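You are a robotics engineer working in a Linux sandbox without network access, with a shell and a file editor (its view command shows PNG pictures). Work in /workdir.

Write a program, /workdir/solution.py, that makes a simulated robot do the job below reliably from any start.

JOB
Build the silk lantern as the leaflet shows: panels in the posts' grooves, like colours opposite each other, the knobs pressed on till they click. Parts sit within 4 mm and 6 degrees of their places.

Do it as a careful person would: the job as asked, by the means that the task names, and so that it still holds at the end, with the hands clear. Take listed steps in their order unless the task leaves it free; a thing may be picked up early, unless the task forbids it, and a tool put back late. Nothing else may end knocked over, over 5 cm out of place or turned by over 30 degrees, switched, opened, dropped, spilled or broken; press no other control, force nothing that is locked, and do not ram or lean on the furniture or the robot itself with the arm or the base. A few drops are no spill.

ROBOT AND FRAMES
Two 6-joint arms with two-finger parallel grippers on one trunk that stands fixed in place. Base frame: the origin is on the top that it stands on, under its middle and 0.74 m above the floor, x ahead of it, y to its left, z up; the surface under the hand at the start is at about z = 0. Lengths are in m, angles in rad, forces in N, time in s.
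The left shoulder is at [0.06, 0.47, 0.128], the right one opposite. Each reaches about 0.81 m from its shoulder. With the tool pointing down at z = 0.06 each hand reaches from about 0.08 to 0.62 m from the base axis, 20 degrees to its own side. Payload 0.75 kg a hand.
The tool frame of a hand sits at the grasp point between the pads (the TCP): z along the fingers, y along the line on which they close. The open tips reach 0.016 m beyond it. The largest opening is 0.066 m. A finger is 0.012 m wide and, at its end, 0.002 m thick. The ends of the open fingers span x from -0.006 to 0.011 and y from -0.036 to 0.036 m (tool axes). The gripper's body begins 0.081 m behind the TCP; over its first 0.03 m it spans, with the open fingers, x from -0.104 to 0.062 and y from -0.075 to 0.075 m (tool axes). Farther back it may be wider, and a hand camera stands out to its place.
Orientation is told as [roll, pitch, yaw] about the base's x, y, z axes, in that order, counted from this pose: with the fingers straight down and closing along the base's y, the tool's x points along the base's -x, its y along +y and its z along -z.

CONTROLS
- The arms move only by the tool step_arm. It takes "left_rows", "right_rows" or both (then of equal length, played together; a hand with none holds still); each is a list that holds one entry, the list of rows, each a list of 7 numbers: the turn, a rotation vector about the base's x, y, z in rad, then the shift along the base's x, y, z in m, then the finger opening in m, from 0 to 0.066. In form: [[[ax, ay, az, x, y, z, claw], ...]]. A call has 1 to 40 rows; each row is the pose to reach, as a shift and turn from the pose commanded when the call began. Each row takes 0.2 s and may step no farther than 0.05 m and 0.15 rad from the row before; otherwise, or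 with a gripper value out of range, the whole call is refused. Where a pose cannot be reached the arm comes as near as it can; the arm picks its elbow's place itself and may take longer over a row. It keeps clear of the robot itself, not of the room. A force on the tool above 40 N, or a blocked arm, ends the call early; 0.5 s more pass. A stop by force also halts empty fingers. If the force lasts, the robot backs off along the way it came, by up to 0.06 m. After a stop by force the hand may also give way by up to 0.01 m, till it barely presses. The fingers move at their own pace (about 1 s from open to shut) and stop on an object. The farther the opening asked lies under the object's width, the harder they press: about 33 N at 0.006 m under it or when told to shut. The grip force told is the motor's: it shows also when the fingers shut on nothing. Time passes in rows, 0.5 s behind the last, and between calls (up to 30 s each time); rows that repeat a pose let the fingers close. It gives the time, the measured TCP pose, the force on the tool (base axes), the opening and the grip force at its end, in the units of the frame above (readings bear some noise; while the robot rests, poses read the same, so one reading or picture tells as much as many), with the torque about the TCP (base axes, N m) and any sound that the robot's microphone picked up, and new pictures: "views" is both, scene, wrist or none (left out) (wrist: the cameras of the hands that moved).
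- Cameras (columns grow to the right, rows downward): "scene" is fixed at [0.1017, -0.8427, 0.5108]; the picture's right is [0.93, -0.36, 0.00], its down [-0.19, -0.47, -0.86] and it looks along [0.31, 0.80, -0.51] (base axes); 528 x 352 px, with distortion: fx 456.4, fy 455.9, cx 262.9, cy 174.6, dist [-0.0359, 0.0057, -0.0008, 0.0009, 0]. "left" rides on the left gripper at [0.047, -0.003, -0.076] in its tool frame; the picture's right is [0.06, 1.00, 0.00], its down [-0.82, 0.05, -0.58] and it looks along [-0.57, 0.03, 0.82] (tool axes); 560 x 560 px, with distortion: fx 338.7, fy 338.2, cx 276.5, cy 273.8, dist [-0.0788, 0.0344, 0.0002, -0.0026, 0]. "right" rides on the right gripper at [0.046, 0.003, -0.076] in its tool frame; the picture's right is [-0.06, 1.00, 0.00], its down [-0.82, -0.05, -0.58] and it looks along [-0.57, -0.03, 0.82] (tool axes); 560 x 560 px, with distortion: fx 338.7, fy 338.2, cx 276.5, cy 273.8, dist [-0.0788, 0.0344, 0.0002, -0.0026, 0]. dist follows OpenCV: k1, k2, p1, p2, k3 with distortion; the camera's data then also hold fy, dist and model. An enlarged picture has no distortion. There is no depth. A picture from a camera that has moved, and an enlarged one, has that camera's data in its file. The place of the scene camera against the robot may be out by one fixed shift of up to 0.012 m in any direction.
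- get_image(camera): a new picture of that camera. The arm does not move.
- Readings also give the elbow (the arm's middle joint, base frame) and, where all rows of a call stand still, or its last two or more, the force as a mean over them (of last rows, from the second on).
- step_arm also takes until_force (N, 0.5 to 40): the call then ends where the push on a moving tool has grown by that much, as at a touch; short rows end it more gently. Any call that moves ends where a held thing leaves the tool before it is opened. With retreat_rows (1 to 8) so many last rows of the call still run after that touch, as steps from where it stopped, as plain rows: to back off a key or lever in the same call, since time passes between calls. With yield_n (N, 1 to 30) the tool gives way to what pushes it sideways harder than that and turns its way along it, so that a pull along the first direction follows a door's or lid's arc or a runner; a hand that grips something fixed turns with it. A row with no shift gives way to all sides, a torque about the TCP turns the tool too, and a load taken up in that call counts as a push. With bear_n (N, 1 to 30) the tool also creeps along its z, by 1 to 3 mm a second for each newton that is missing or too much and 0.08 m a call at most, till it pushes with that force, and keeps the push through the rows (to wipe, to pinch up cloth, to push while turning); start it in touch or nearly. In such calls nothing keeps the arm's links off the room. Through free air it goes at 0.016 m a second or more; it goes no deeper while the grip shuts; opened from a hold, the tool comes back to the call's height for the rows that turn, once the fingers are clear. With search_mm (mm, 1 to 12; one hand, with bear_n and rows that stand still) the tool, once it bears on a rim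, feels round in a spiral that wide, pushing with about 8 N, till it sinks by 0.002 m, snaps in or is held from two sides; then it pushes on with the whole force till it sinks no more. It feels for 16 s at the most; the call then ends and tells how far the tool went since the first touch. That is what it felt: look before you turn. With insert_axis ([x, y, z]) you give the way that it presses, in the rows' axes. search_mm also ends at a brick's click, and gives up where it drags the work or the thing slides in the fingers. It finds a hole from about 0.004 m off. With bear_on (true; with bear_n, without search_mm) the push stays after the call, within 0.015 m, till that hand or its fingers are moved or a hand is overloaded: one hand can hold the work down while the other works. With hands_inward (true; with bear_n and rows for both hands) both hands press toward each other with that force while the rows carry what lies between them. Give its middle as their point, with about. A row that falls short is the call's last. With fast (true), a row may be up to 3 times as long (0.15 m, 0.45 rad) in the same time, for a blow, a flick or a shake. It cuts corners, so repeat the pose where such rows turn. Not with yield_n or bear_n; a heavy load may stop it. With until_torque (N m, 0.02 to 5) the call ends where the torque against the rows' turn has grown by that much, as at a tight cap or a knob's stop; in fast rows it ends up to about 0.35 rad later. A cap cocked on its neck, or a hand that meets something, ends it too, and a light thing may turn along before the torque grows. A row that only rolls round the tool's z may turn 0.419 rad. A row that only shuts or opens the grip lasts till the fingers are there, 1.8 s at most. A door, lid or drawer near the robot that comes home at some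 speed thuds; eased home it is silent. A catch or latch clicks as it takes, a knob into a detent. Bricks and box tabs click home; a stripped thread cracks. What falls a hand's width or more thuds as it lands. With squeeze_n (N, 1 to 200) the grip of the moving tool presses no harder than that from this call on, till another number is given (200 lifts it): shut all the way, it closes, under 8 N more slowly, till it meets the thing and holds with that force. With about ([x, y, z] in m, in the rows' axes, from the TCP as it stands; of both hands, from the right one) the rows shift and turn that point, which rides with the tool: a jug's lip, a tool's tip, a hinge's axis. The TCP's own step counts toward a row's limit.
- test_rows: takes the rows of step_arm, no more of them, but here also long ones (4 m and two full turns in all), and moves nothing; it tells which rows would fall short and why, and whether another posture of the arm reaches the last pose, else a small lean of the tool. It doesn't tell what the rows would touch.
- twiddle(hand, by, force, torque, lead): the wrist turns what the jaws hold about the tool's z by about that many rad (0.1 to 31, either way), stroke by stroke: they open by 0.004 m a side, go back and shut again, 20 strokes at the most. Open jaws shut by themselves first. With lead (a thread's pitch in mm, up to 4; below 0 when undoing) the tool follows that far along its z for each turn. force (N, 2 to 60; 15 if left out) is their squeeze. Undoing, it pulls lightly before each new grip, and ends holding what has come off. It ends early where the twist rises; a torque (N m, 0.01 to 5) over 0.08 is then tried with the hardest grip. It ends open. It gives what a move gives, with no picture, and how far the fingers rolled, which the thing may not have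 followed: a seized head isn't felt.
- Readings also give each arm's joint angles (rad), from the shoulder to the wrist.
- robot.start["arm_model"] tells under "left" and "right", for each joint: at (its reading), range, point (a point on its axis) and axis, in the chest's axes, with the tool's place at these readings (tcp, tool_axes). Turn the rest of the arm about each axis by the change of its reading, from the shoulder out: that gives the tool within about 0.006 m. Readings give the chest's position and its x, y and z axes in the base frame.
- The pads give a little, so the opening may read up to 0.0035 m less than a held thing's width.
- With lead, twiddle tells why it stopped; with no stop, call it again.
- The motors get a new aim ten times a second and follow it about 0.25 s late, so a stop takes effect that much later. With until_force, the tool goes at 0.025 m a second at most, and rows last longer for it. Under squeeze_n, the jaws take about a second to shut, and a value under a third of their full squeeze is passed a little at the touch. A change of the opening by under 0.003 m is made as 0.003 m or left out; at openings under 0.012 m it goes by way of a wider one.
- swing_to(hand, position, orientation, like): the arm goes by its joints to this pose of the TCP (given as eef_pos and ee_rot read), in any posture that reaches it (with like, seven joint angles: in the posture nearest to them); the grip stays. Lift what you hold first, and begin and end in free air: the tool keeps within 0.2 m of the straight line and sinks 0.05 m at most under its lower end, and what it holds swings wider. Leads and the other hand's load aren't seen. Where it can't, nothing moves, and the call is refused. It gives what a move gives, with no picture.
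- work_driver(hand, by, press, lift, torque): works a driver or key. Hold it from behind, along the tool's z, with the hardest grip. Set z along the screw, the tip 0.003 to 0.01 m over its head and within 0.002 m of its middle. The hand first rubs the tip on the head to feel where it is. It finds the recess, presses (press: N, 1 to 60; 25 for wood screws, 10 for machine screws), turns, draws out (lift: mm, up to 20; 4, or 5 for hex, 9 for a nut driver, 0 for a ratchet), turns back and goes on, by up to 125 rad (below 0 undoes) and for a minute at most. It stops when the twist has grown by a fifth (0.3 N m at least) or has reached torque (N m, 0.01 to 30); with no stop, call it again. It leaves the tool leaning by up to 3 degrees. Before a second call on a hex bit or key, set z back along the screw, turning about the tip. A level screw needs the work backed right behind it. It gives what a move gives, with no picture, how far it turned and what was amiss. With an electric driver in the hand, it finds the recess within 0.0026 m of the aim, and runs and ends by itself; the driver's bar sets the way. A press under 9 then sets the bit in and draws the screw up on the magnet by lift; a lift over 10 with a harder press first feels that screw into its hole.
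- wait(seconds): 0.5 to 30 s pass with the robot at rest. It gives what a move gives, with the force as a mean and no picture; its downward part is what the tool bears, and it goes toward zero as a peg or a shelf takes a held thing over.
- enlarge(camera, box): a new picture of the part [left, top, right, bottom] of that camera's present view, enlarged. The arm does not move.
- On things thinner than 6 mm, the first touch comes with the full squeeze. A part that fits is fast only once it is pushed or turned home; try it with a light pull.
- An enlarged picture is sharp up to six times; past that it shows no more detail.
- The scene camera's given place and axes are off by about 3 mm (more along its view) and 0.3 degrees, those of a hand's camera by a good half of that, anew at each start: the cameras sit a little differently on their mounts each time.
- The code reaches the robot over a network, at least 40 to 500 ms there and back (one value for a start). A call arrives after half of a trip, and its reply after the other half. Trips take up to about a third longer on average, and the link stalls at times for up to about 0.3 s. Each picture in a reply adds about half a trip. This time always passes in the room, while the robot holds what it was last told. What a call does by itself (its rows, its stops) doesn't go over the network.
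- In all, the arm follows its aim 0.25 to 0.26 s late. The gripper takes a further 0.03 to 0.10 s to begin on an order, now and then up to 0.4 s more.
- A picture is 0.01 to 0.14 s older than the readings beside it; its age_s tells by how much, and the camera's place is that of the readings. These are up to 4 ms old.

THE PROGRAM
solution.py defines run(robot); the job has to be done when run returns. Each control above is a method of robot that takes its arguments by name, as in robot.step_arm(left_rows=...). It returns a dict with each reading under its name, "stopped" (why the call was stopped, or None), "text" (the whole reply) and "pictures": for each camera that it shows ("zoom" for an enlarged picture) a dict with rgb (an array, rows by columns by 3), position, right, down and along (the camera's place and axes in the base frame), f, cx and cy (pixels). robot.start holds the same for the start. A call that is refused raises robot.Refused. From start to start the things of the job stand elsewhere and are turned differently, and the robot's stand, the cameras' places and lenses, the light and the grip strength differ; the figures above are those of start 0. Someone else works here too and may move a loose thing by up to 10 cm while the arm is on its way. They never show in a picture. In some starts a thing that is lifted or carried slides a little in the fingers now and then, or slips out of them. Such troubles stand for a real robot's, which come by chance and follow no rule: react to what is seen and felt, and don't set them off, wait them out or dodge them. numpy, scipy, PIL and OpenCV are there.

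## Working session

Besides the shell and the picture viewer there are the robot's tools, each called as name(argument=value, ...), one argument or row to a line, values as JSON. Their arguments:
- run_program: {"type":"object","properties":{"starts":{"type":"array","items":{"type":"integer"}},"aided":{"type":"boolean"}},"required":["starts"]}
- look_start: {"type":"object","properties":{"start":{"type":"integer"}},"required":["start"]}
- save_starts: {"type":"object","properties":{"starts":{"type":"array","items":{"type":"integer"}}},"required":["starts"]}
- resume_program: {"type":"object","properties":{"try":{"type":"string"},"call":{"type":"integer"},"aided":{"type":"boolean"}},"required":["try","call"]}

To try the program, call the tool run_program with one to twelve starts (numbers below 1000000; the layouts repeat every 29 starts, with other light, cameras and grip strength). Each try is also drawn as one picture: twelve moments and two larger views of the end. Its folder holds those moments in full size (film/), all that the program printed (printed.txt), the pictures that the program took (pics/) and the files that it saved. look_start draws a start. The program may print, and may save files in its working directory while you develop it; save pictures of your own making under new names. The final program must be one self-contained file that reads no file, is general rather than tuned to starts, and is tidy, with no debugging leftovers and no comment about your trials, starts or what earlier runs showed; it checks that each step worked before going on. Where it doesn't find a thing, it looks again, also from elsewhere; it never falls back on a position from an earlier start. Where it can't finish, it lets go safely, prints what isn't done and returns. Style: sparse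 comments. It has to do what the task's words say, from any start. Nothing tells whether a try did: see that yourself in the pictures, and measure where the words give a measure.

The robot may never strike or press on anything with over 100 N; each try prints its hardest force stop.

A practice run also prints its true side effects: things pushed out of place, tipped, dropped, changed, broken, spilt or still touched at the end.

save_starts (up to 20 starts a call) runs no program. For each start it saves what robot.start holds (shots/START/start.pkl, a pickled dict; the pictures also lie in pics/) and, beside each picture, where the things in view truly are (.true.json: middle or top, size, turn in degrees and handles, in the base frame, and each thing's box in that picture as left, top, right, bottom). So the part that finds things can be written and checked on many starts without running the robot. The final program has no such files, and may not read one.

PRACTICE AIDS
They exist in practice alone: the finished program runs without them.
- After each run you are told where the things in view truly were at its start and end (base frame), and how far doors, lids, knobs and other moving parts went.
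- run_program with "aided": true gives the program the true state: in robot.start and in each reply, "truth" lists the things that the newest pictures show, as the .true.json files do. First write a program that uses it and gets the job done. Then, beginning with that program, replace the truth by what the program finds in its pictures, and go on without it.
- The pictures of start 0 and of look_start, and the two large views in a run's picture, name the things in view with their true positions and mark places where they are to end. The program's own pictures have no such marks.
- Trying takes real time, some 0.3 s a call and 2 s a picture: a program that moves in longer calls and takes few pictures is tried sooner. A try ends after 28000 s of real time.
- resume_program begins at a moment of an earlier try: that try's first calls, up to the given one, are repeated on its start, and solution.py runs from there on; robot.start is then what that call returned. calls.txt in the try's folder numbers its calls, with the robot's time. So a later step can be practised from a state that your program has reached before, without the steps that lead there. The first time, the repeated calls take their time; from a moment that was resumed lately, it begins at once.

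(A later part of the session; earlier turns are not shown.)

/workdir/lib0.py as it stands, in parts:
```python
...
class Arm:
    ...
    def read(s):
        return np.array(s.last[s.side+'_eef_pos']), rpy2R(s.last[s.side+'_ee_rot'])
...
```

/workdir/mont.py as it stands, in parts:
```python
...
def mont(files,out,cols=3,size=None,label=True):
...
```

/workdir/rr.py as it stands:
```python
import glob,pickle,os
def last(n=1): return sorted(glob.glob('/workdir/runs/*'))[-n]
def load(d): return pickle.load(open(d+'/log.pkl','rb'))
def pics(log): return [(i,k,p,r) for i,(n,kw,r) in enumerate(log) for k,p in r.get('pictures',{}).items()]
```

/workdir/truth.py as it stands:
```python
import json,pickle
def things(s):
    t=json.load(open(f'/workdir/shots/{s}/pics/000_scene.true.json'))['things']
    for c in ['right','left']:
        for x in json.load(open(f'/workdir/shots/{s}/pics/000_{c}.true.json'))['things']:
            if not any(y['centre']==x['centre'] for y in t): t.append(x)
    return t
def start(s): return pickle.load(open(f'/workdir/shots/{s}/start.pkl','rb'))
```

View /workdir/v/a.png

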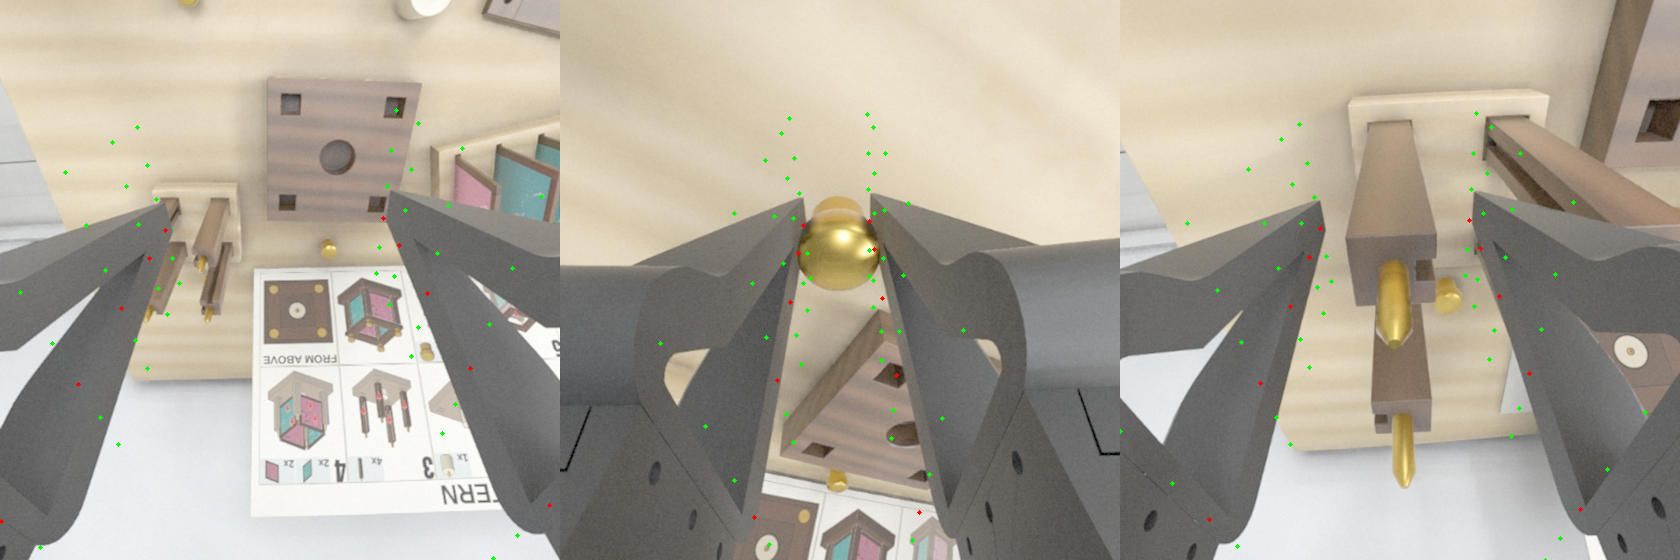

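```bash
mkdir -p /workdir/src; cd /workdir/src; cat > p1_core.py <<'E'
"""Builds the silk lantern: candle, posts, panels, frame, knobs.

Every part is tracked by fitting its model to the edges in the hand cameras' pictures. The same
filter learns how far the arms are from their readings. Each part is steered home by sight.
"""
import itertools

import cv2
import numpy as np
from scipy.spatial import ConvexHull
from scipy.spatial.transform import Rotation

MM = 0.001
DEG = np.pi / 180
X, Y, Z = np.eye(3)
TOOL_DOWN = np.diag([-1.0, 1.0, -1.0])
RNG = np.random.default_rng(0)


class Trouble(Exception):
    """A step did not work."""


# ---------------------------------------------------------------- poses

def rot_x(a):
    c, s = np.cos(a), np.sin(a)
    return np.array([[1.0, 0, 0], [0, c, -s], [0, s, c]])


def rot_y(a):
    c, s = np.cos(a), np.sin(a)
    return np.array([[c, 0, s], [0, 1.0, 0], [-s, 0, c]])


def rot_z(a):
    c, s = np.cos(a), np.sin(a)
    return np.array([[c, -s, 0], [s, c, 0], [0, 0, 1.0]])


def rot_of(vector):
    return cv2.Rodrigues(np.array(vector, float))[0]


def turn_of(R):
    return Rotation.from_matrix(R[:3, :3]).as_rotvec()


def pose(p=(0, 0, 0), R=None):
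    T = np.eye(4)
    T[:3, 3] = p
    if R is not None:
        T[:3, :3] = R
    return T


def inv(T):
    return pose(-T[:3, 3] @ T[:3, :3], T[:3, :3].T)


def apply(T, points):
    return np.asarray(points, float) @ T[:3, :3].T + T[:3, 3]


def shifted(T, by):
    return pose(T[:3, 3] + by, T[:3, :3])


def skew(v):
    return np.array([[0, -v[2], v[1]], [v[2], 0, -v[0]], [-v[1], v[0], 0]])


def adjoint(T):
    A = np.zeros((6, 6))
    A[:3, :3] = A[3:, 3:] = T[:3, :3]
    A[3:, :3] = skew(T[:3, 3]) @ T[:3, :3]
    return A


def norm(v):
    return np.linalg.norm(v, axis=-1)


def unit(v):
    v = np.asarray(v, float)
    return v / (norm(v)[..., None] + 1e-12)


def yaw_of(T):
    return np.arctan2(T[1, 0], T[0, 0])


def tilt_of(T):
    return np.arccos(np.clip(T[2, 2], -1, 1))


def blend(A, B, t):
    return pose(A[:3, 3] + t * (B[:3, 3] - A[:3, 3]), rot_of(t * turn_of(B[:3, :3] @ A[:3, :3].T)) @ A[:3, :3])


def spread(turn_deg, shift_mm):
    return np.r_[np.broadcast_to(turn_deg, 3) * DEG, np.broadcast_to(shift_mm, 3) * MM]


# ---------------------------------------------------------------- kinematics

class Chain:
    """A six-joint arm with a spherical wrist; all links point up at zero."""

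    def __init__(self, start, side):
        model = start['arm_model'][side]
        points = np.array(model['point'])
        self.shoulder = points[1] + np.round(start['chest position'], 3)
        self.upper, self.fore = norm(points[3] - points[1]), norm(points[5] - points[3])
        self.hand = round(norm(model['tcp'] - points[5]), 3)
        self.bend = np.arcsin((points[3, 2] - points[1, 2]) / self.upper) * -1 + np.pi / 2 - model['at'][1]
        self.low, self.high = np.array(model['range'])[[0, 1, 3, 4, 5, 6]].T.copy()
        self.low[2] = self.bend + 0.26
        self.low[4] = 0.22

    def links(self, q):
        """The tool's pose, the joints' axes and a point on each."""
        A = rot_z(q[0])
        B = A @ rot_y(q[1] + q[2])
        C = B @ rot_z(q[3])
        R = C @ rot_y(q[4]) @ rot_z(q[5])
        lean = q[1] + self.bend
        elbow = self.shoulder + self.upper * (A[:, 0] * np.sin(lean) + Z * np.cos(lean))
        wrist = elbow + self.fore * B[:, 2]
        axes = np.array([Z, A[:, 1], A[:, 1], B[:, 2], C[:, 1], R[:, 2]])
        points = np.array([self.shoulder, self.shoulder, elbow, wrist, wrist, wrist])
        return pose(wrist + self.hand * R[:, 2], R), axes, points

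    def forward(self, q):
        return self.links(q)[0]

    def solve(self, T, margin=None):
        """Joint angles for a tool pose; with a margin, None unless they are that far inside their ranges."""
        w = T[:3, 3] - self.hand * T[:3, 2] - self.shoulder
        c = (w @ w - self.upper ** 2 - self.fore ** 2) / (2 * self.upper * self.fore)
        b = np.arccos(np.clip(c, -1, 1))
        lean = np.arctan2(np.hypot(w[0], w[1]), w[2]) - np.arctan2(self.fore * np.sin(b), self.upper + self.fore * np.cos(b))
        waist = np.arctan2(w[1], w[0])
        M = (rot_z(waist) @ rot_y(lean + b)).T @ T[:3, :3]
        q = np.array([waist, lean - self.bend, b + self.bend, np.arctan2(M[1, 2], M[0, 2]),
                      np.arccos(np.clip(M[2, 2], -1, 1)), np.arctan2(M[2, 1], -M[2, 0])])
        return q if margin is None or self.room(q) >= margin else None

    def room(self, q):
        return min((q - self.low).min(), (self.high - q).min())


# ---------------------------------------------------------------- shapes

TABLE, WOOD, BRASS, WAX, FLAME, PINK, TEAL, BLACK, PINE = range(9)
SIDES = 12
PITCH = 54 * MM
CORNERS = [np.array([sx * PITCH, sy * PITCH, 0]) for sx, sy in ((-1, -1), (1, -1), (1, 1), (-1, 1))]
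BASE_TOP = 30 * MM
SOCKET_FLOOR = 10 * MM
CANDLE_FLOOR = 14 * MM
POST_WOOD = 136 * MM
POST_TIP = 159 * MM
PANEL_W, PANEL_H = 96 * MM, 114 * MM
FRAME_H = 12 * MM
STAND_FLOOR = 8 * MM
STAND_TOP = 28 * MM


class Shape:
    """Convex solids, plus the edges and round outlines that show in a picture. Given in mm."""

    def __init__(self):
        self.planes, self.stuff, self.corners, self.edges, self.rounds = [], [], [], [], []

    def solid(self, points, stuff):
        points = np.array(points, float) * MM
        planes = np.unique(ConvexHull(points).equations.round(7), axis=0)
        self.planes.append(np.resize(planes, (SIDES + 2, 4)))
        self.stuff.append(stuff)
        self.corners.append(points)

    def edge(self, a, b, slack=0.15, dark=(0, 0, 0), border=False):
        """dark points to the darker side; a border counts only where two materials meet."""
        self.edges.append(np.r_[np.array(a) * MM, np.array(b) * MM, dark, slack * MM, border, 1])

    def loop(self, points, slack=0.15, hole=False, border=False):
        points = np.array(points, float)
        for a, b in zip(points, np.roll(points, -1, 0)):
            self.edge(a, b, slack, unit(points.mean(0) - (a + b) / 2) * hole, border)
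            self.edges[-1][-1] = max(1, len(points) / 4) if hole else 1

    def box(self, low, high, stuff, edges=True):
        points = np.array(list(itertools.product(*zip(low, high))), float)
        self.solid(points, stuff)
        for a, b in itertools.combinations(points, 2):
            if edges and (a != b).sum() == 1:
                self.edge(a, b)

    def turned(self, profile, stuff, slack=0.15, solid=None):
        self.rounds.append((np.concatenate([ring(r, z, 40) for r, z in profile]) * MM, slack * MM))
        r, low, high = solid or (max(r for r, _ in profile), profile[0][1], profile[-1][1])
        self.solid(np.r_[ring(r, low, SIDES), ring(r, high, SIDES)], stuff)

    def done(self):
        self.planes, self.stuff = np.array(self.planes), np.array(self.stuff)
        self.edges = np.array(self.edges).reshape(-1, 12)
        points = np.concatenate(self.corners)
        self.middle = (points.min(0) + points.max(0)) / 2
        self.radius = norm(points - self.middle).max()
        return self


def ring(r, z, n, at=(0, 0)):
    a = np.arange(n) * 2 * np.pi / n
    return np.c_[at[0] + r * np.cos(a), at[1] + r * np.sin(a), np.full(n, z)]


def square(half, z, at=(0, 0)):
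    return np.array([[at[0] + sx * half, at[1] + sy * half, z] for sx, sy in ((-1, -1), (1, -1), (1, 1), (-1, 1))])


def base_shape():
    s = Shape()
    s.box((-78, -78, 0), (78, 78, 30), WOOD)
    for c in CORNERS:
        s.loop(square(10.6, 29.6, c / MM), 0.4, hole=True)
    s.loop(ring(19.8, 29.6, 16), 0.5, hole=True)
    return s.done()


def groove_edges(s, R):
    def at(*p):
        return R @ p
    for y in (-3.2, 3.2):
        s.edge(at(10, y, 136), at(5, y, 136), 0.1)
        s.edge(at(10, y, 136), at(10, y, 20), 0.15, dark=at(0, -np.sign(y), 0))
    s.edge(at(5, -3.2, 136), at(5, 3.2, 136), 0.1)


def post_shape(grooves=(0, 1)):
    """The grooves face +x and +y."""
    s = Shape()
    s.box((-10, -10, 0), (10, 10, 136), WOOD, edges=False)
    s.loop(square(10, 0))
    for k in range(4):
        R = rot_z(k * np.pi / 2)
        s.edge(R @ (10, 10, 0), R @ (10, 10, 136))
        for y in (-1, 1):
            s.edge(R @ (10, 10 * y, 136), R @ (10, 3.2 * y, 136), 0.1)
        if k in grooves:
            groove_edges(s, R)
    s.turned([(3.5, 136), (3.5, 155), (1.2, 159)], BRASS, 0.1, solid=(3.5, 136, 157))
    return s.done()


def panel_shape(colour):
    s = Shape()
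    for low, high in (((-48, 0), (-39, 114)), ((39, 0), (48, 114)), ((-39, 0), (39, 9)), ((-39, 105), (39, 114))):
        s.box((low[0], -2.5, low[1]), (high[0], 2.5, high[1]), WOOD, edges=False)
    s.box((-39, -0.5, 9), (39, 0.5, 105), colour, edges=False)
    outline = [(-48, 0), (48, 0), (48, 114), (-48, 114)]
    for x, z in outline:
        s.edge((x, -2.5, z), (x, 2.5, z))
    for y in (-1, 1):
        s.loop([(x, 2.5 * y, z) for x, z in outline])
        for depth in (2.5, 0.5):
            s.loop([(x, depth * y, z) for x, z in ((-39, 9), (39, 9), (39, 105), (-39, 105))], 0.25, border=True)
    return s.done()


def frame_shape():
    s = Shape()
    for k in range(4):
        s.solid(np.array(list(itertools.product((-68, 68), (40, 68), (0, 12)))) @ rot_z(k * np.pi / 2), WOOD)
    for half in (40, 68):
        s.loop(square(half, 0), 0.2)
        s.loop(square(half, 12))
    for a, b in zip(square(68, 0), square(68, 12)):
        s.edge(a, b)
    for c in CORNERS:
        s.loop(ring(4.2, 12, 8, c / MM), 0.2, hole=True)
    return s.done()


def candle_shape():
    s = Shape()
    s.turned([(19, 0), (19, 45)], WAX, 0.2)
    s.loop(ring(19, 45, 24), 0.2)
    s.turned([(1.5, 45), (4.3, 52), (3.5, 57), (0.6, 65)], FLAME, 0.4, solid=(3.5, 45, 61))
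    return s.done()


def knob_shape():
    s = Shape()
    s.turned([(8.3, 0), (8.3, 12)], BRASS, 0.2)
    s.turned([(8.6, 12), (10.6, 15), (11, 18.5), (9.8, 22), (6, 24.3), (1, 25)], BRASS, 0.25, solid=(10, 13.5, 23))
    return s.done()


def plain_shape(low, high, stuff, edges=False):
    s = Shape()
    s.box(low, high, stuff, edges)
    return s.done()


def finger_shape(sign):
    """The inner face lies at y = 0."""
    def slab(z, x0, x1, depth):
        return [(x, y * sign, z) for x in (x0, x1) for y in (0, depth)]
    s = Shape()
    s.solid(slab(16, -2.5, 7.5, 2) + slab(-50, -11, 16, 42), BLACK)
    s.solid(slab(-50, -11, 16, 42) + slab(-81, -15, 22, 42), BLACK)
    s.edge((7.5, 0, 16), (-2.5, 0, 16), 0.3)
    s.edge((-2.5, 0, 16), (-9, 0, -35), 0.3)
    s.edge((7.5, 2 * sign, 16), (10, 14 * sign, -3.8), 0.5)
    return s.done()
E
sed -i 's|self.bend = np.arcsin((points\[3, 2\] - points\[1, 2\]) / self.upper) \* -1 + np.pi / 2 - model\[.at.\]\[1\]|outward = np.cross(model["axis"][1], Z) @ (points[3] - points[1])\n        self.bend = np.arctan2(outward, points[3, 2] - points[1, 2]) - model["at"][1]|; s|model\["axis"\]|model['"'"'axis'"'"']|; s|model\["at"\]|model['"'"'at'"'"']|' p1_core.py
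cat > p2_vision.py <<'E'


# ---------------------------------------------------------------- the estimate

class Node:
    """A frame whose pose in its parent is being estimated."""

    def __init__(self, world, name, parent, T, sigma, shape=None):
        self.name, self.parent, self.T, self.shape = name, parent, T, shape
        self.part = world.grow(sigma)
        world.nodes.append(self)

    def local(self):
        return self.T

    def pose(self):
        return self.local() if self.parent is None else self.parent.pose() @ self.local()

    def own_twists(self):
        return adjoint(self.pose())

    def twists(self, size):
        J = np.zeros((6, size)) if self.parent is None else self.parent.twists(size)
        J[:, self.part] = self.own_twists()
        return J

    def nudge(self, d):
        self.T = self.T @ pose(d[3:], rot_of(d[:3]))

    def within(self, other):
        return self is other or (self.parent is not None and self.parent.within(other))


class ToolNode(Node):
    """The true tool: joint offsets, sag under gravity and loose play on top of the readings."""

    OFFSET = np.array([1.2, 1.2, 1.2, 1.5, 1.5, 1.5]) * DEG
    SAG = np.array([0.8, 0.8, 0.8, 1.0]) * DEG
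    PLAY = np.array([0.2, 0.15, 0.2, 0.4, 0.4, 0.4]) * DEG

    def __init__(self, world, name, parent, chain, q):
        super().__init__(world, name, parent, np.zeros(16), np.r_[self.OFFSET, self.SAG, self.PLAY])
        self.chain, self.q = chain, q

    def terms(self, q):
        T, axes, points = self.chain.links(q)
        masses = np.array([(points[1] + points[2]) / 2, (points[2] + points[3]) / 2, points[3] + 0.09 * T[:3, 2]])
        levers = np.cross(axes[1:5], Z)
        moments = np.einsum('jk,jmk->jm', levers, masses[None] - points[1:5, None])
        loads = (moments * [[0.8, 1.0, 1.2], [0, 2.2, 2.6], [0, 0, 11], [0, 0, 11]]).sum(1)
        sag = np.zeros((6, 4))
        sag[1:5] = np.diag(loads)
        return np.c_[np.eye(6), sag, np.eye(6)]

    def true_joints(self, q):
        return q + self.terms(q) @ self.T

    def local(self):
        return self.chain.forward(self.true_joints(self.q))

    def own_twists(self):
        _, axes, points = self.chain.links(self.true_joints(self.q))
        return adjoint(self.parent.pose()) @ np.r_[axes.T, np.cross(points, axes).T] @ self.terms(self.q)

    def nudge(self, d):
        self.T = self.T + d

    def pose_at(self, q):
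        return self.parent.pose() @ self.chain.forward(self.true_joints(q))

    def joints_for(self, T, margin=None):
        """The readings at which the tool truly has this pose."""
        true = self.chain.solve(inv(self.parent.pose()) @ T)
        q = true - self.terms(true) @ self.T
        q = true - self.terms(q) @ self.T
        fits = margin is None or (self.chain.room(q) >= margin and true[2] > self.chain.bend + 0.1)
        return q if fits else None


class World:
    def __init__(self):
        self.nodes, self.P = [], np.zeros((0, 0))

    def grow(self, sigma):
        n = len(self.P)
        self.P = np.pad(self.P, (0, len(sigma)))
        self.P[n:, n:] = np.diag(np.square(sigma))
        return slice(n, len(self.P))

    def place(self, node, parent, T, sigma):
        """Starts afresh with a node at the pose T in this parent."""
        node.parent, node.T = parent, T
        self.P[node.part] = self.P[:, node.part] = 0
        self.P[node.part, node.part] = np.diag(np.square(sigma))

    def doubt(self, node, sigma):
        self.P[node.part, node.part] += np.diag(np.square(sigma))

    def joints_moved(self, tool, q):
        keep = np.exp(-np.abs(q - tool.q) / 0.02 - norm(q - tool.q) / 0.3)
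        play = slice(tool.part.stop - 6, tool.part.stop)
        self.P[play] *= keep[:, None]
        self.P[:, play] *= keep
        self.P[play, play] += np.diag((1 - keep ** 2) * tool.PLAY ** 2)
        tool.T = np.r_[tool.T[:-6], tool.T[-6:] * keep]
        tool.q = q

    def nudge(self, d):
        for node in self.nodes:
            if d[node.part].any():
                node.nudge(d[node.part])

    def snapshot(self):
        return self.P.copy(), [(node, node.parent, node.T, node.shape) for node in self.nodes]

    def restore(self, saved):
        self.P[:len(saved[0]), :len(saved[0])] = saved[0]
        for node, node.parent, node.T, node.shape in saved[1]:
            pass

    def relative(self, node, to):
        """How the state moves a node as seen from another, in that one's axes."""
        return adjoint(inv(to.pose())) @ (node.twists(len(self.P)) - to.twists(len(self.P)))

    def bodies(self):
        return [node for node in self.nodes if node.shape is not None]


# ---------------------------------------------------------------- pictures

# Lightness, redness and yellowness of log colours, against the table top.
TONE = np.array([[1 / 3, 1 / 3, 1 / 3], [2.5, -2.5, 0], [0, 1.5, -1.5]])
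LOOKS = np.array([[0, 0, 0], [-0.8, 0.25, -0.2], [-0.4, 0.3, 1.2], [0.1, -0.25, -0.25], [-0.2, 0.6, 0.8],
                  [-0.2, 1.0, -0.8], [-0.5, -1.8, -0.5], [-1.2, -0.3, -0.4], [0, 0, 0]])


class View:
    def __init__(self, picture, camera):
        self.camera, self.rgb = camera, np.ascontiguousarray(picture['rgb'])
        self.image = self.rgb.astype(np.float32) + 10
        self.f = np.array([picture['f'], picture.get('fy', picture['f'])], float)
        self.c = np.array([picture['cx'], picture['cy']], float)
        self.k = np.array(picture.get('dist', np.zeros(5)), float)
        self.size = np.array(self.rgb.shape[1::-1])
        self.slopes = {}

    def distort(self, xy):
        x, y, k = xy[..., 0], xy[..., 1], self.k
        r2 = x * x + y * y
        g = 1 + k[0] * r2 + k[1] * r2 * r2
        return np.stack([x * g + 2 * k[2] * x * y + k[3] * (r2 + 2 * x * x),
                         y * g + k[2] * (r2 + 2 * y * y) + 2 * k[3] * x * y], -1)

    def pixels(self, points):
        """From points in the camera's axes."""
        return self.distort(np.clip(points[..., :2] / np.maximum(points[..., 2:], 1e-3), -3, 3)) * self.f + self.c

    def rays(self, pixels):
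        xy = seen = (np.asarray(pixels, float) - self.c) / self.f
        for _ in range(5):
            xy = xy + seen - self.distort(xy)
        return np.concatenate([xy, np.ones_like(xy[..., :1])], -1)

    def inside(self, pixels, margin=4):
        return ((pixels >= margin) & (pixels <= self.size - 1 - margin)).all(-1)

    def slope(self, blur):
        if blur not in self.slopes:
            tones = cv2.GaussianBlur(np.log(self.image) @ TONE.T.astype(np.float32), (0, 0), blur)
            self.slopes[blur] = [cv2.Sobel(tones, cv2.CV_32F, *d, scale=blur * 2.5 / 8) for d in ((1, 0), (0, 1))]
        return self.slopes[blur]


def pick_up(image, pixels):
    pixels = pixels.astype(np.float32)
    return cv2.remap(image, pixels[..., 0], pixels[..., 1], cv2.INTER_LINEAR, borderMode=cv2.BORDER_REPLICATE)


def cast(bodies, camera_pose, rays, shrink=0.0):
    """Depth, body number and material that each ray meets first; the table's number is -1."""
    down = -(rays @ camera_pose[2, :3])
    depth = np.where(down > 1e-3, (camera_pose[2, 3] + 2 * MM) / np.maximum(down, 1e-3), 9.0)
    who, stuff = np.full(len(rays), -1), np.full(len(rays), TABLE)
    along = unit(rays)
    for number, body in enumerate(bodies):
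        T, shape = inv(body.pose()) @ camera_pose, body.shape
        middle = (shape.middle - T[:3, 3]) @ T[:3, :3]
        near = np.flatnonzero(middle @ middle - np.maximum(along @ middle, 0) ** 2 < shape.radius ** 2)
        if not len(near):
            continue
        out = shape.planes[..., :3] @ T[:3, 3] + shape.planes[..., 3] + shrink
        rate = (rays[near] @ T[:3, :3].T @ shape.planes[..., :3].reshape(-1, 3).T).reshape(-1, *out.shape) + 1e-12
        t = -out / rate
        enter, leave = np.where(rate < 0, t, -9).max(2), np.where(rate > 0, t, 9).min(2)
        enter = np.where((enter < leave) & (enter > 0), enter, 9)
        hit = enter.min(1) < depth[near]
        depth[near[hit]], who[near[hit]] = enter.min(1)[hit], number
        stuff[near[hit]] = shape.stuff[enter.argmin(1)[hit]]
    return depth, who, stuff


def segments(shape, T):
    """The shape's edges and outlines for a pose T in the camera, with a group number for each."""
    rows, groups = [shape.edges], [np.arange(len(shape.edges))]
    for points, slack in shape.rounds:
        seen = apply(T, points)
        if seen[:, 2].min() > 0.01:
            hull = points[cv2.convexHull((seen[:, :2] / seen[:, 2:]).astype(np.float32), returnPoints=False)[:, 0]]
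            rows.append(np.c_[hull, np.roll(hull, -1, 0), np.tile([0, 0, 0, slack, 0, 1], (len(hull), 1))])
            run = (np.roll(hull, -1, 0) - hull) @ T[:2, :3].T
            groups.append(sum(map(len, groups)) + ((np.arctan2(run[:, 1], run[:, 0]) + np.pi) // 1.6).astype(int))
    return np.concatenate(rows), np.concatenate(groups)


class Marks:
    """Points on the edges of one body that a view should show."""

    def __init__(self, world, view, body, gap=5.0, clear=3.0):
        self.view, self.body = view, body
        camera = view.camera.pose()
        T = inv(camera) @ body.pose()
        rows, groups = segments(body.shape, T)
        a, b = apply(T, rows[:, :3]), apply(T, rows[:, 3:6])
        length = np.minimum(norm(view.pixels(a) - view.pixels(b)), 2000) / gap
        ends = np.cumsum(length)
        at = np.arange(0.5, ends[-1] if len(ends) else 0)
        e = np.searchsorted(ends, at)
        t = 1 - (ends[e] - at) / length[e]
        za, zb = np.maximum(a[e, 2], 0.01), np.maximum(b[e, 2], 0.01)
        t = t * za / (t * za + (1 - t) * zb)
        rows, groups = rows[e], groups[e]
        points = rows[:, :3] + t[:, None] * (rows[:, 3:6] - rows[:, :3])
        seen = apply(T, points)
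        pixels = view.pixels(seen)
        keep = view.inside(pixels, 5) & (seen[:, 2] > 0.02)
        rows, groups, points, seen, pixels = (v[keep] for v in (rows, groups, points, seen, pixels))
        along = unit(view.pixels(seen + 0.1 * MM * unit(rows[:, 3:6] - rows[:, :3]) @ T[:3, :3].T) - pixels)
        normal = along[:, ::-1] * (-1, 1)

        bodies = world.bodies()
        me = bodies.index(body)
        depth = seen[:, 2]
        free = cast(bodies, camera, seen / depth[:, None], 0.25 * MM)[0] > depth - 1.2 * MM
        sides = np.concatenate([pixels - clear * normal, pixels + clear * normal])
        far, who, stuff = (v.reshape(2, -1) for v in cast(bodies, camera, view.rays(sides)))
        free &= ~((who != me) & (far < depth - 3 * MM)).any(0) & (who == me).any(0)
        free &= (rows[:, 10] == 0) | ((who == me).all(0) & (stuff[0] != stuff[1]))
        expect = LOOKS[stuff[1]] - LOOKS[stuff[0]]
        darker = ((view.pixels(seen + 0.1 * MM * rows[:, 6:9] @ T[:3, :3].T) - pixels) * normal).sum(1)
        hinted = (stuff[0] == stuff[1]) & rows[:, 6:9].any(1)
        expect[hinted] = np.outer(-np.sign(darker[hinted]), X)
        self.points, self.normal, self.groups = points[free], normal[free], groups[free]
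        self.expect, self.slack = unit(expect[free]), (rows[:, 9] * view.f[0] / depth)[free]
        self.signed = self.expect.any(1)
        self.share = np.bincount(self.groups)[self.groups] * rows[free, 11] if free.any() else np.zeros(0)

    def __len__(self):
        return len(self.points)

    def project(self):
        """Pixels, and how they move with a twist of the body in the camera's axes."""
        p = apply(inv(self.view.camera.pose()) @ self.body.pose(), self.points)
        x, y, w = p[:, 0] / p[:, 2], p[:, 1] / p[:, 2], 1 / p[:, 2]
        J = np.array([[-x * y, 1 + x * x, -y, w, 0 * w, -x * w], [-1 - y * y, x * y, x, 0 * w, w, -y * w]])
        return self.view.pixels(p), J.transpose(2, 0, 1) * self.view.f[0]

    def strength(self, step, chosen=slice(None)):
        """step holds the change of tone across each mark, marks first."""
        size = norm(step)
        ahead = (step * self.expect[chosen, None]).sum(-1)
        return np.where(self.signed[chosen, None], np.maximum(ahead, 0.2 * size), size)

    def measure(self, reach):
        """Finds the edges that cross each mark's normal within reach (px)."""
        self.origin = self.project()[0]
        steps = np.arange(-reach - 2, reach + 3)
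        line = self.origin[:, None] + steps[:, None] * self.normal[:, None]
        along = self.normal[:, None, ::-1] * (1, -1)
        colours = sum(pick_up(self.view.image, line + o * along) for o in (-2, -0.7, 0.7, 2)) / 4
        level = cv2.GaussianBlur(colours, (9, 1), 2)
        g = self.strength(((colours[:, 2:] - colours[:, :-2]) / level[:, 1:-1]) @ TONE.T)
        before, peak, after = g[:, :-2], g[:, 1:-1], g[:, 2:]
        top = (peak >= before) & (peak > after) & self.view.inside(line[:, 2:-2], 2)
        self.offsets = steps[2:-2] + np.where(top, 0.5 * (before - after) / np.minimum(before - 2 * peak + after, -1e-6), 0)
        self.weights = top * peak ** 3 / (peak ** 3 + 0.11 ** 3) * (0.6 + 0.4 * np.tanh(2 * peak))

    def match(self, width):
        """Each mark's miss and its weight, at this tolerance (px)."""
        pixels, J = self.project()
        miss = self.offsets - ((pixels - self.origin) * self.normal).sum(1)[:, None]
        w = self.weights * np.exp(-0.5 * miss ** 2 / (width ** 2 + self.slack ** 2)[:, None])
        total = w.sum(1)
        self.quality = w.max(1)
        return (w * miss).sum(1) / (total + 1e-9), total / (total + 0.15), np.einsum('ni,nij->nj', self.normal, J)

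    def information(self, width):
        miss, weight, J = self.match(width)
        weight = weight / (0.4 ** 2 + 0.5 * self.share * (0.15 ** 2 + self.slack ** 2))
        return J.T @ (J * weight[:, None]), J.T @ (weight * miss)

    def search(self, cover, rounds=5, count=900):
        """The twist, drawn from the covariance cover, that lays the marks best on the picture's edges."""
        chosen = RNG.permutation(len(self))[:110]
        pixels, J = (v[chosen] for v in self.project())
        values, vectors = np.linalg.eigh(cover)
        root = vectors * np.sqrt(np.maximum(values, 0))
        J = J @ root
        scale, axes = np.linalg.eigh(np.einsum('nij,nik->jk', J, J) / len(J))
        scale = np.sqrt(np.maximum(scale, 1e-6))
        normal = self.normal[chosen, None]
        z = RNG.normal(size=(3 * count, 6)) * np.where(scale > 1.5, 1.3, 0)
        z[0] = 0
        for blur in np.array([5.0, 3.0, 3.0, 1.6, 1.6])[-rounds:]:
            at = pixels[:, None] + (J @ axes @ z.T).transpose(0, 2, 1)
            gx, gy = (pick_up(s, at) for s in self.view.slope(blur))
            across, lengthwise = gx * normal[..., :1] + gy * normal[..., 1:], gx * normal[..., 1:] - gy * normal[..., :1]
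            g = np.maximum(self.strength(across, chosen) - 0.7 * norm(lengthwise), 0)
            score = (g / (g + 0.25)).mean(0) - 0.004 * (z ** 2).sum(1)
            best = z[np.argsort(-score)[:count // 20]]
            z = np.repeat(best, 20, 0)
            z[1:] += RNG.normal(size=(len(z) - 1, 6)) * np.minimum(0.5 * blur / scale, 0.6)
        return root @ axes @ best[0]


def fit(world, views, bodies):
    """Fits the bodies to the views. Gives, for each, the share of its marks that lie on edges and their number."""
    size = len(world.P)
    moved, eye = np.zeros(size), np.eye(size)

    def settle(marks, widths, P, moved):
        for width in widths:
            H, g = np.zeros((size, size)), np.zeros(size)
            for m in marks:
                A = world.relative(m.body, m.view.camera)
                h, pull = m.information(width)
                H += A.T @ h @ A
                g += A.T @ pull
            d = np.linalg.solve(eye + P @ H, P @ g - moved)
            world.nudge(d)
            moved = moved + d
        P = np.linalg.solve(eye + P @ H, P)
        return (P + P.T) / 2, moved

    P = world.P
    for view, body in itertools.product(views, bodies):
        m = Marks(world, view, body)
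        if len(m) < 8:
            continue
        A = world.relative(body, view.camera)
        cover, J = A @ P @ A.T, m.project()[1]
        doubt = np.sqrt(np.einsum('nij,jk,nik->', J, cover, J) / len(m))
        d = np.zeros(size)
        if doubt > 2.5:
            d = P @ A.T @ np.linalg.solve(cover + 1e-14 * np.eye(6), m.search(cover, 5 if doubt > 8 else 4))
            world.nudge(d)
            m = Marks(world, view, body)
        if len(m):
            m.measure(8)
            P, d = settle([m], (2.2, 1.6, 1.2, 1.0), P, d)
        moved += d
    marks = [m for m in (Marks(world, view, body) for view in views for body in bodies) if len(m)]
    for m in marks:
        m.measure(5)
    if marks:
        world.P, _ = settle(marks, (1.2, 0.9, 0.7, 0.7), world.P, moved)
    found = {}
    for body in bodies:
        mine = [m for m in marks if m.body is body]
        for m in mine:
            m.match(1.0)
        quality = np.concatenate([m.quality for m in mine] + [[]])
        found[body] = (float((quality > 0.25).mean()) if len(quality) else 0.0, len(quality))
    return found
E
cd ..; cat > dev.py <<'E'
import sys,glob,pickle
for _f in sorted(glob.glob('/workdir/src/p*.py')): exec(compile(open(_f).read(),_f,'exec'))
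from rr import *; from mont import mont
from truth import things,start as start_of
def show(world,view,bodies,sc=1,crop=None):
    im=cv2.resize(view.rgb,None,fx=sc,fy=sc,interpolation=cv2.INTER_CUBIC)
    for b in bodies:
        m=Marks(world,view,b)
        if not len(m): continue
        m.measure(4); m.match(1.0)
        for u,q in zip(m.project()[0],m.quality): cv2.circle(im,tuple(int(round(((v+.5)*sc-.5)*16)) for v in u),14,(0,255,0) if q>.25 else (255,0,0),-1,cv2.LINE_AA,4)
    return im if crop is None else im[crop[1]*sc:crop[3]*sc,crop[0]*sc:crop[2]*sc]
np.set_printoptions(suppress=True,linewidth=200)
E
cat > t1.py <<'E'
exec(open('dev.py').read())
import time
def rd(r,side): return pose(r[side+'_eef_pos'],Rotation.from_euler('xyz',r[side+'_ee_rot']).as_matrix()@TOOL_DOWN)
def camT(p):
    U,_,V=np.linalg.svd(np.array([p['right'],p['down'],p['along']]).T); return pose(p['position'],U@V)
def setup(L,s,side='right'):
    w=World(); r=L[0][2]; ch=Chain(r,side)
    stand=Node(w,'stand',None,pose(),spread(0.1,0.5)); tool=ToolNode(w,'tool',stand,ch,ch.solve(rd(r,side)))
    cam=Node(w,'cam',tool,inv(rd(r,side))@camT(r['pictures'][side]),spread(0.2,1.5))
    fing=[Node(w,'f',tool,pose((0,sg*.033,0)),spread(0.01,(0.01,0.2,0.01)),finger_shape(sg)) for sg in (-1,1)]
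    B={}
    for k,t in enumerate(things(s)):
        n=t['name'].split()[-1]; sh={'base':base_shape,'candle':candle_shape,'post':post_shape,'frame':frame_shape,'knob':knob_shape,'panel':lambda:panel_shape(PINK if 'pink' in t['name'] else TEAL)}.get(n)
        if sh: B[n+str(k)]=Node(w,n+str(k),None,pose((*t['centre'][:2],t['foot_top_z'][0]),rot_z(t['yaw']*DEG)),spread((.01,.01,.4),(.4,.4,.05)) if n not in('post','panel') else spread((1.5 if n=='panel' else .3,.3,.4),(2 if n=='panel' else .4,2 if n=='panel' else .4,.1)),sh())
    ps=[b for n,b in B.items() if 'post' in n]; Node(w,'holder',None,pose((*np.mean([b.T[:2,3] for b in ps],0),0),ps[0].T[:3,:3]),spread(.01,.01),plain_shape((-50,-50,0),(50,50,28),PINE))
    ps=[b for n,b in B.items() if 'panel' in n]; Node(w,'rack',None,pose((*np.mean([b.T[:2,3] for b in ps],0),0),ps[0].T[:3,:3]),spread(.01,.01),plain_shape((-58,-90,0),(58,90,28),PINE))
    return w,ch,tool,cam,fing,B
if __name__=='__main__':
  L=load('runs/004_start0'); w,ch,tool,cam,fing,B=setup(L,0); ims=[]; print(ch.bend,ch.upper,ch.fore,ch.hand)
  for i,k,p,r in pics(L):
    if k=='right' or (k=='zoom' and i>6):
        w.joints_moved(tool,ch.solve(rd(r if 'right_eef_pos' in r else r0,'right'))); r0=r if 'right_eef_pos' in r else r0
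        v=View(p,cam); t=time.time(); before=cam.pose()
        f=fit(w,[v],list(B.values())+fing)
        d=inv(before)@cam.pose()
        print(i,k,'%.1fs'%(time.time()-t),'corr',(turn_of(d)/DEG).round(2),(d[:3,3]/MM).round(1),' '.join('%s:%.2f/%d'%(b.name,*x) for b,x in f.items() if x[1]>8))
        if i in(0,7,13,16,18,23,26,29,34): ims.append(show(w,v,list(B.values())+fing))
  print((tool.T/DEG).round(2)); mont(ims,'v/a.png',3)
E
python3 t1.py | cut -c1-260
```

```text
0.19586159712371243 0.3058975972445681 0.30005792774062806 0.2
0 right 0.6s corr [ 0.09  1.36 -0.3 ] [-1.2  1.6 -2.2] base0:0.88/218 candle1:0.75/20 post2:0.91/57 post3:0.85/13 post4:0.88/34 post5:0.90/70 panel7:0.78/9 panel8:0.76/46 panel9:0.76/51 frame10:0.54/39 knob13:1.00/14 f:0.81/53 f:0.96/54
6 right 0.3s corr [-0.2  -0.2  -0.03] [-1.2 -1.6  0.3] base0:0.99/165 post2:0.92/51 post3:0.87/52 post4:0.85/66 post5:0.95/144 knob12:0.95/22 f:0.85/53 f:0.91/54
7 zoom 0.1s corr [-0.    0.04  0.02] [-0.1 -0.1  0.2] post2:0.92/13 post3:0.97/208 post4:0.71/21 post5:0.92/12
8 right 0.3s corr [-0.09 -0.06 -0.04] [-0.2 -0.6  0.3] base0:0.96/276 post2:0.80/51 post3:0.90/59 post4:0.83/63 post5:0.90/92 knob12:1.00/11 f:0.74/53 f:0.93/54
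9 zoom 0.1s corr [ 0.    0.04 -0.01] [-0.2  0.   0.1] base0:0.93/73 post2:0.97/210 post3:0.46/13 post5:0.69/35
12 right 0.3s corr [-0.13  0.15  0.26] [ 1.4 -0.1 -1.3] base0:0.99/117 post2:0.92/215 post3:0.72/215 post4:0.93/41 post5:0.95/138 knob12:1.00/10 knob13:0.95/20 f:0.85/53 f:0.87/53
13 zoom 0.2s corr [ 0.08 -0.08  0.04] [ 0.1  0.1 -0. ] post2:0.97/463 post3:0.96/472 post4:0.90/173 post5:0.77/354 knob12:0.88/24 f:1.00/31
16 right 0.3s corr [-0.17  0.06 -0.15] [ 0.8 -1.3  0.1] base0:0.98/317 panel8:0.55/31 frame10:1.00/16 knob13:0.96/25 f:0.87/53 f:0.94/54
17 right 0.3s corr [-0.21 -0.1  -0.1 ] [ 1.6 -0.6  0.9] base0:0.94/314 candle1:0.79/58 panel8:0.64/157 panel9:1.00/36 frame10:0.68/22 f:0.85/53 f:1.00/54
18 zoom 0.1s corr [ 0.04  0.01 -0.02] [-0.1  0.1 -0.1] base0:0.92/327
19 right 0.3s corr [ 0.23 -0.   -0.32] [0.3 0.7 0.2] base0:1.00/326 panel8:0.55/132 knob13:0.96/25 f:0.85/53 f:0.98/54
20 zoom 0.1s corr [ 0.  0. -0.] [-0.  0.  0.] base0:0.94/174
23 right 0.2s corr [-0.22 -0.34 -0.1 ] [-1.2  0.3  0.4] frame10:0.79/452 f:0.89/53 f:1.00/54
26 right 0.4s corr [ 0.39 -1.11 -0.69] [ 1.  -0.8 -1.1] base0:0.82/154 panel6:1.00/23 panel7:0.96/83 panel8:0.71/259 panel9:0.94/126 frame10:0.98/95 f:0.81/54 f:0.93/54
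27 right 0.3s corr [-0.22 -0.25  0.28] [ 1.3 -1.5 -1.1] base0:0.81/276 post2:0.76/38 post3:0.70/10 panel8:0.94/126 panel9:1.00/38 knob13:0.95/20 f:0.59/54 f:0.93/54
28 right 0.4s corr [ 0.62 -0.73  0.02] [1.7 1.9 0.2] base0:0.96/287 panel6:0.97/94 panel7:0.56/174 panel8:0.84/139 panel9:0.83/187 frame10:0.96/137 knob13:0.93/27 f:0.80/54 f:1.00/54
29 right 0.3s corr [ 0.6  -0.42 -0.03] [0.2 1.8 0.2] base0:0.97/272 candle1:0.83/70 panel8:0.70/37 frame10:0.98/259 knob11:1.00/27 knob13:0.89/19 f:0.75/53 f:1.00/54
30 right 0.3s corr [ 0.48 -0.33 -0.1 ] [ 0.   1.1 -0.6] base0:0.78/272 candle1:0.66/61 panel8:0.49/49 frame10:0.97/195 knob11:1.00/26 knob13:0.94/18 f:0.80/54 f:1.00/54
31 right 0.3s corr [ 0.09 -0.4  -0.17] [ 0.9  0.1 -0.3] base0:0.79/329 panel6:0.86/88 panel7:0.75/103 panel8:0.83/156 panel9:0.85/123 frame10:0.97/120 knob13:0.96/26 f:0.80/54 f:1.00/54
32 right 0.4s corr [-0.29 -0.35 -0.11] [ 2.  -1.  -0.8] base0:0.95/273 candle1:0.80/96 post2:0.78/41 post5:1.00/32 panel6:0.81/32 panel7:0.67/54 panel8:0.82/141 panel9:0.83/98 frame10:0.87/85 knob13:0.86/14 f:0.78/54 f:0.98/54
33 right 0.4s corr [-0.19 -0.02  0.05] [ 0.9 -0.8 -0.6] base0:0.88/337 candle1:0.75/108 post2:0.87/61 post5:0.87/15 panel7:0.80/20 panel8:0.80/124 panel9:0.76/42 frame10:0.55/96 knob13:0.93/14 f:0.57/54 f:0.96/54
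34 right 0.3s corr [-0.08 -0.19 -0.24] [-1.1 -0.6 -1. ] base0:0.99/292 candle1:0.65/77 post2:0.84/90 post5:0.76/21 panel8:0.68/107 panel9:0.81/27 frame10:0.97/195 knob13:1.00/20 f:0.67/54 f:0.93/54
35 right 0.4s corr [0.3  0.08 0.06] [ 2.1 -0.2 -1.3] base0:1.00/307 candle1:0.94/123 post2:0.63/73 post3:1.00/49 post5:0.94/100 panel6:0.68/28 panel7:0.64/53 panel8:0.88/114 panel9:0.84/115 frame10:0.97/38 knob13:1.00/15 f:0.81/54 f:0.98/54
36 right 0.3s corr [0.26 0.22 0.12] [ 0.4  0.2 -0.9] base0:0.86/274 post5:0.93/107 panel7:0.71/14 panel8:0.88/59 panel9:0.87/112 knob11:1.00/17 knob13:0.94/17 f:0.80/54 f:0.96/54
37 right 0.3s corr [0.2  0.28 0.12] [ 0.4  0.3 -0.9] base0:0.81/242 post2:0.83/65 post3:0.92/97 post4:0.91/79 post5:0.89/99 panel8:0.90/117 panel9:0.57/28 knob11:1.00/22 knob12:1.00/13 knob13:1.00/18 f:0.81/54 f:0.89/54
38 right 0.3s corr [0.17 0.36 0.13] [ 0.6 -0.2 -1.3] base0:0.69/273 candle1:0.73/74 post2:0.91/58 post3:0.94/102 post4:0.85/60 post5:1.00/23 frame10:0.94/16 knob13:0.95/20 f:0.83/54 f:0.87/54
39 right 0.3s corr [0.26 0.24 0.02] [-0.4  0.  -0.9] base0:0.78/208 candle1:0.10/10 post2:0.76/51 post3:0.91/75 post4:0.90/63 post5:0.84/75 panel8:0.92/124 panel9:0.79/61 knob11:1.00/19 knob12:0.83/12 knob13:1.00/16 f:0.81/54 f:0.89/54
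40 right 0.4s corr [ 0.02 -0.34 -0.07] [ 2.4 -0.7 -1. ] base0:0.95/212 candle1:0.81/67 post2:0.73/71 post3:0.98/66 post4:0.96/23 post5:0.92/106 panel7:0.62/32 panel8:0.82/95 panel9:0.88/57 frame10:0.92/202 knob13:0.94/16 f:0.57/54 f:0.91/54
41 right 0.3s corr [-0.04 -0.11 -0.03] [ 0.5 -0.3 -0.4] base0:0.95/292 candle1:0.73/48 post2:0.79/19 panel8:0.84/109 panel9:0.68/56 frame10:0.83/42 knob13:0.96/23 f:0.80/54 f:0.94/54
42 right 0.3s corr [0.14 0.08 0.01] [-0.5  0.  -0.1] base0:0.94/304 candle1:0.44/9 panel8:0.70/139 panel9:0.64/44 knob13:0.86/29 f:0.78/54 f:1.00/54
[-0.03 -0.27 -0.95  0.7  -0.74 -0.95  0.38  1.03 -0.35 -0.3  -0.03  0.03 -0.04  0.01  0.13 -0.08]
```

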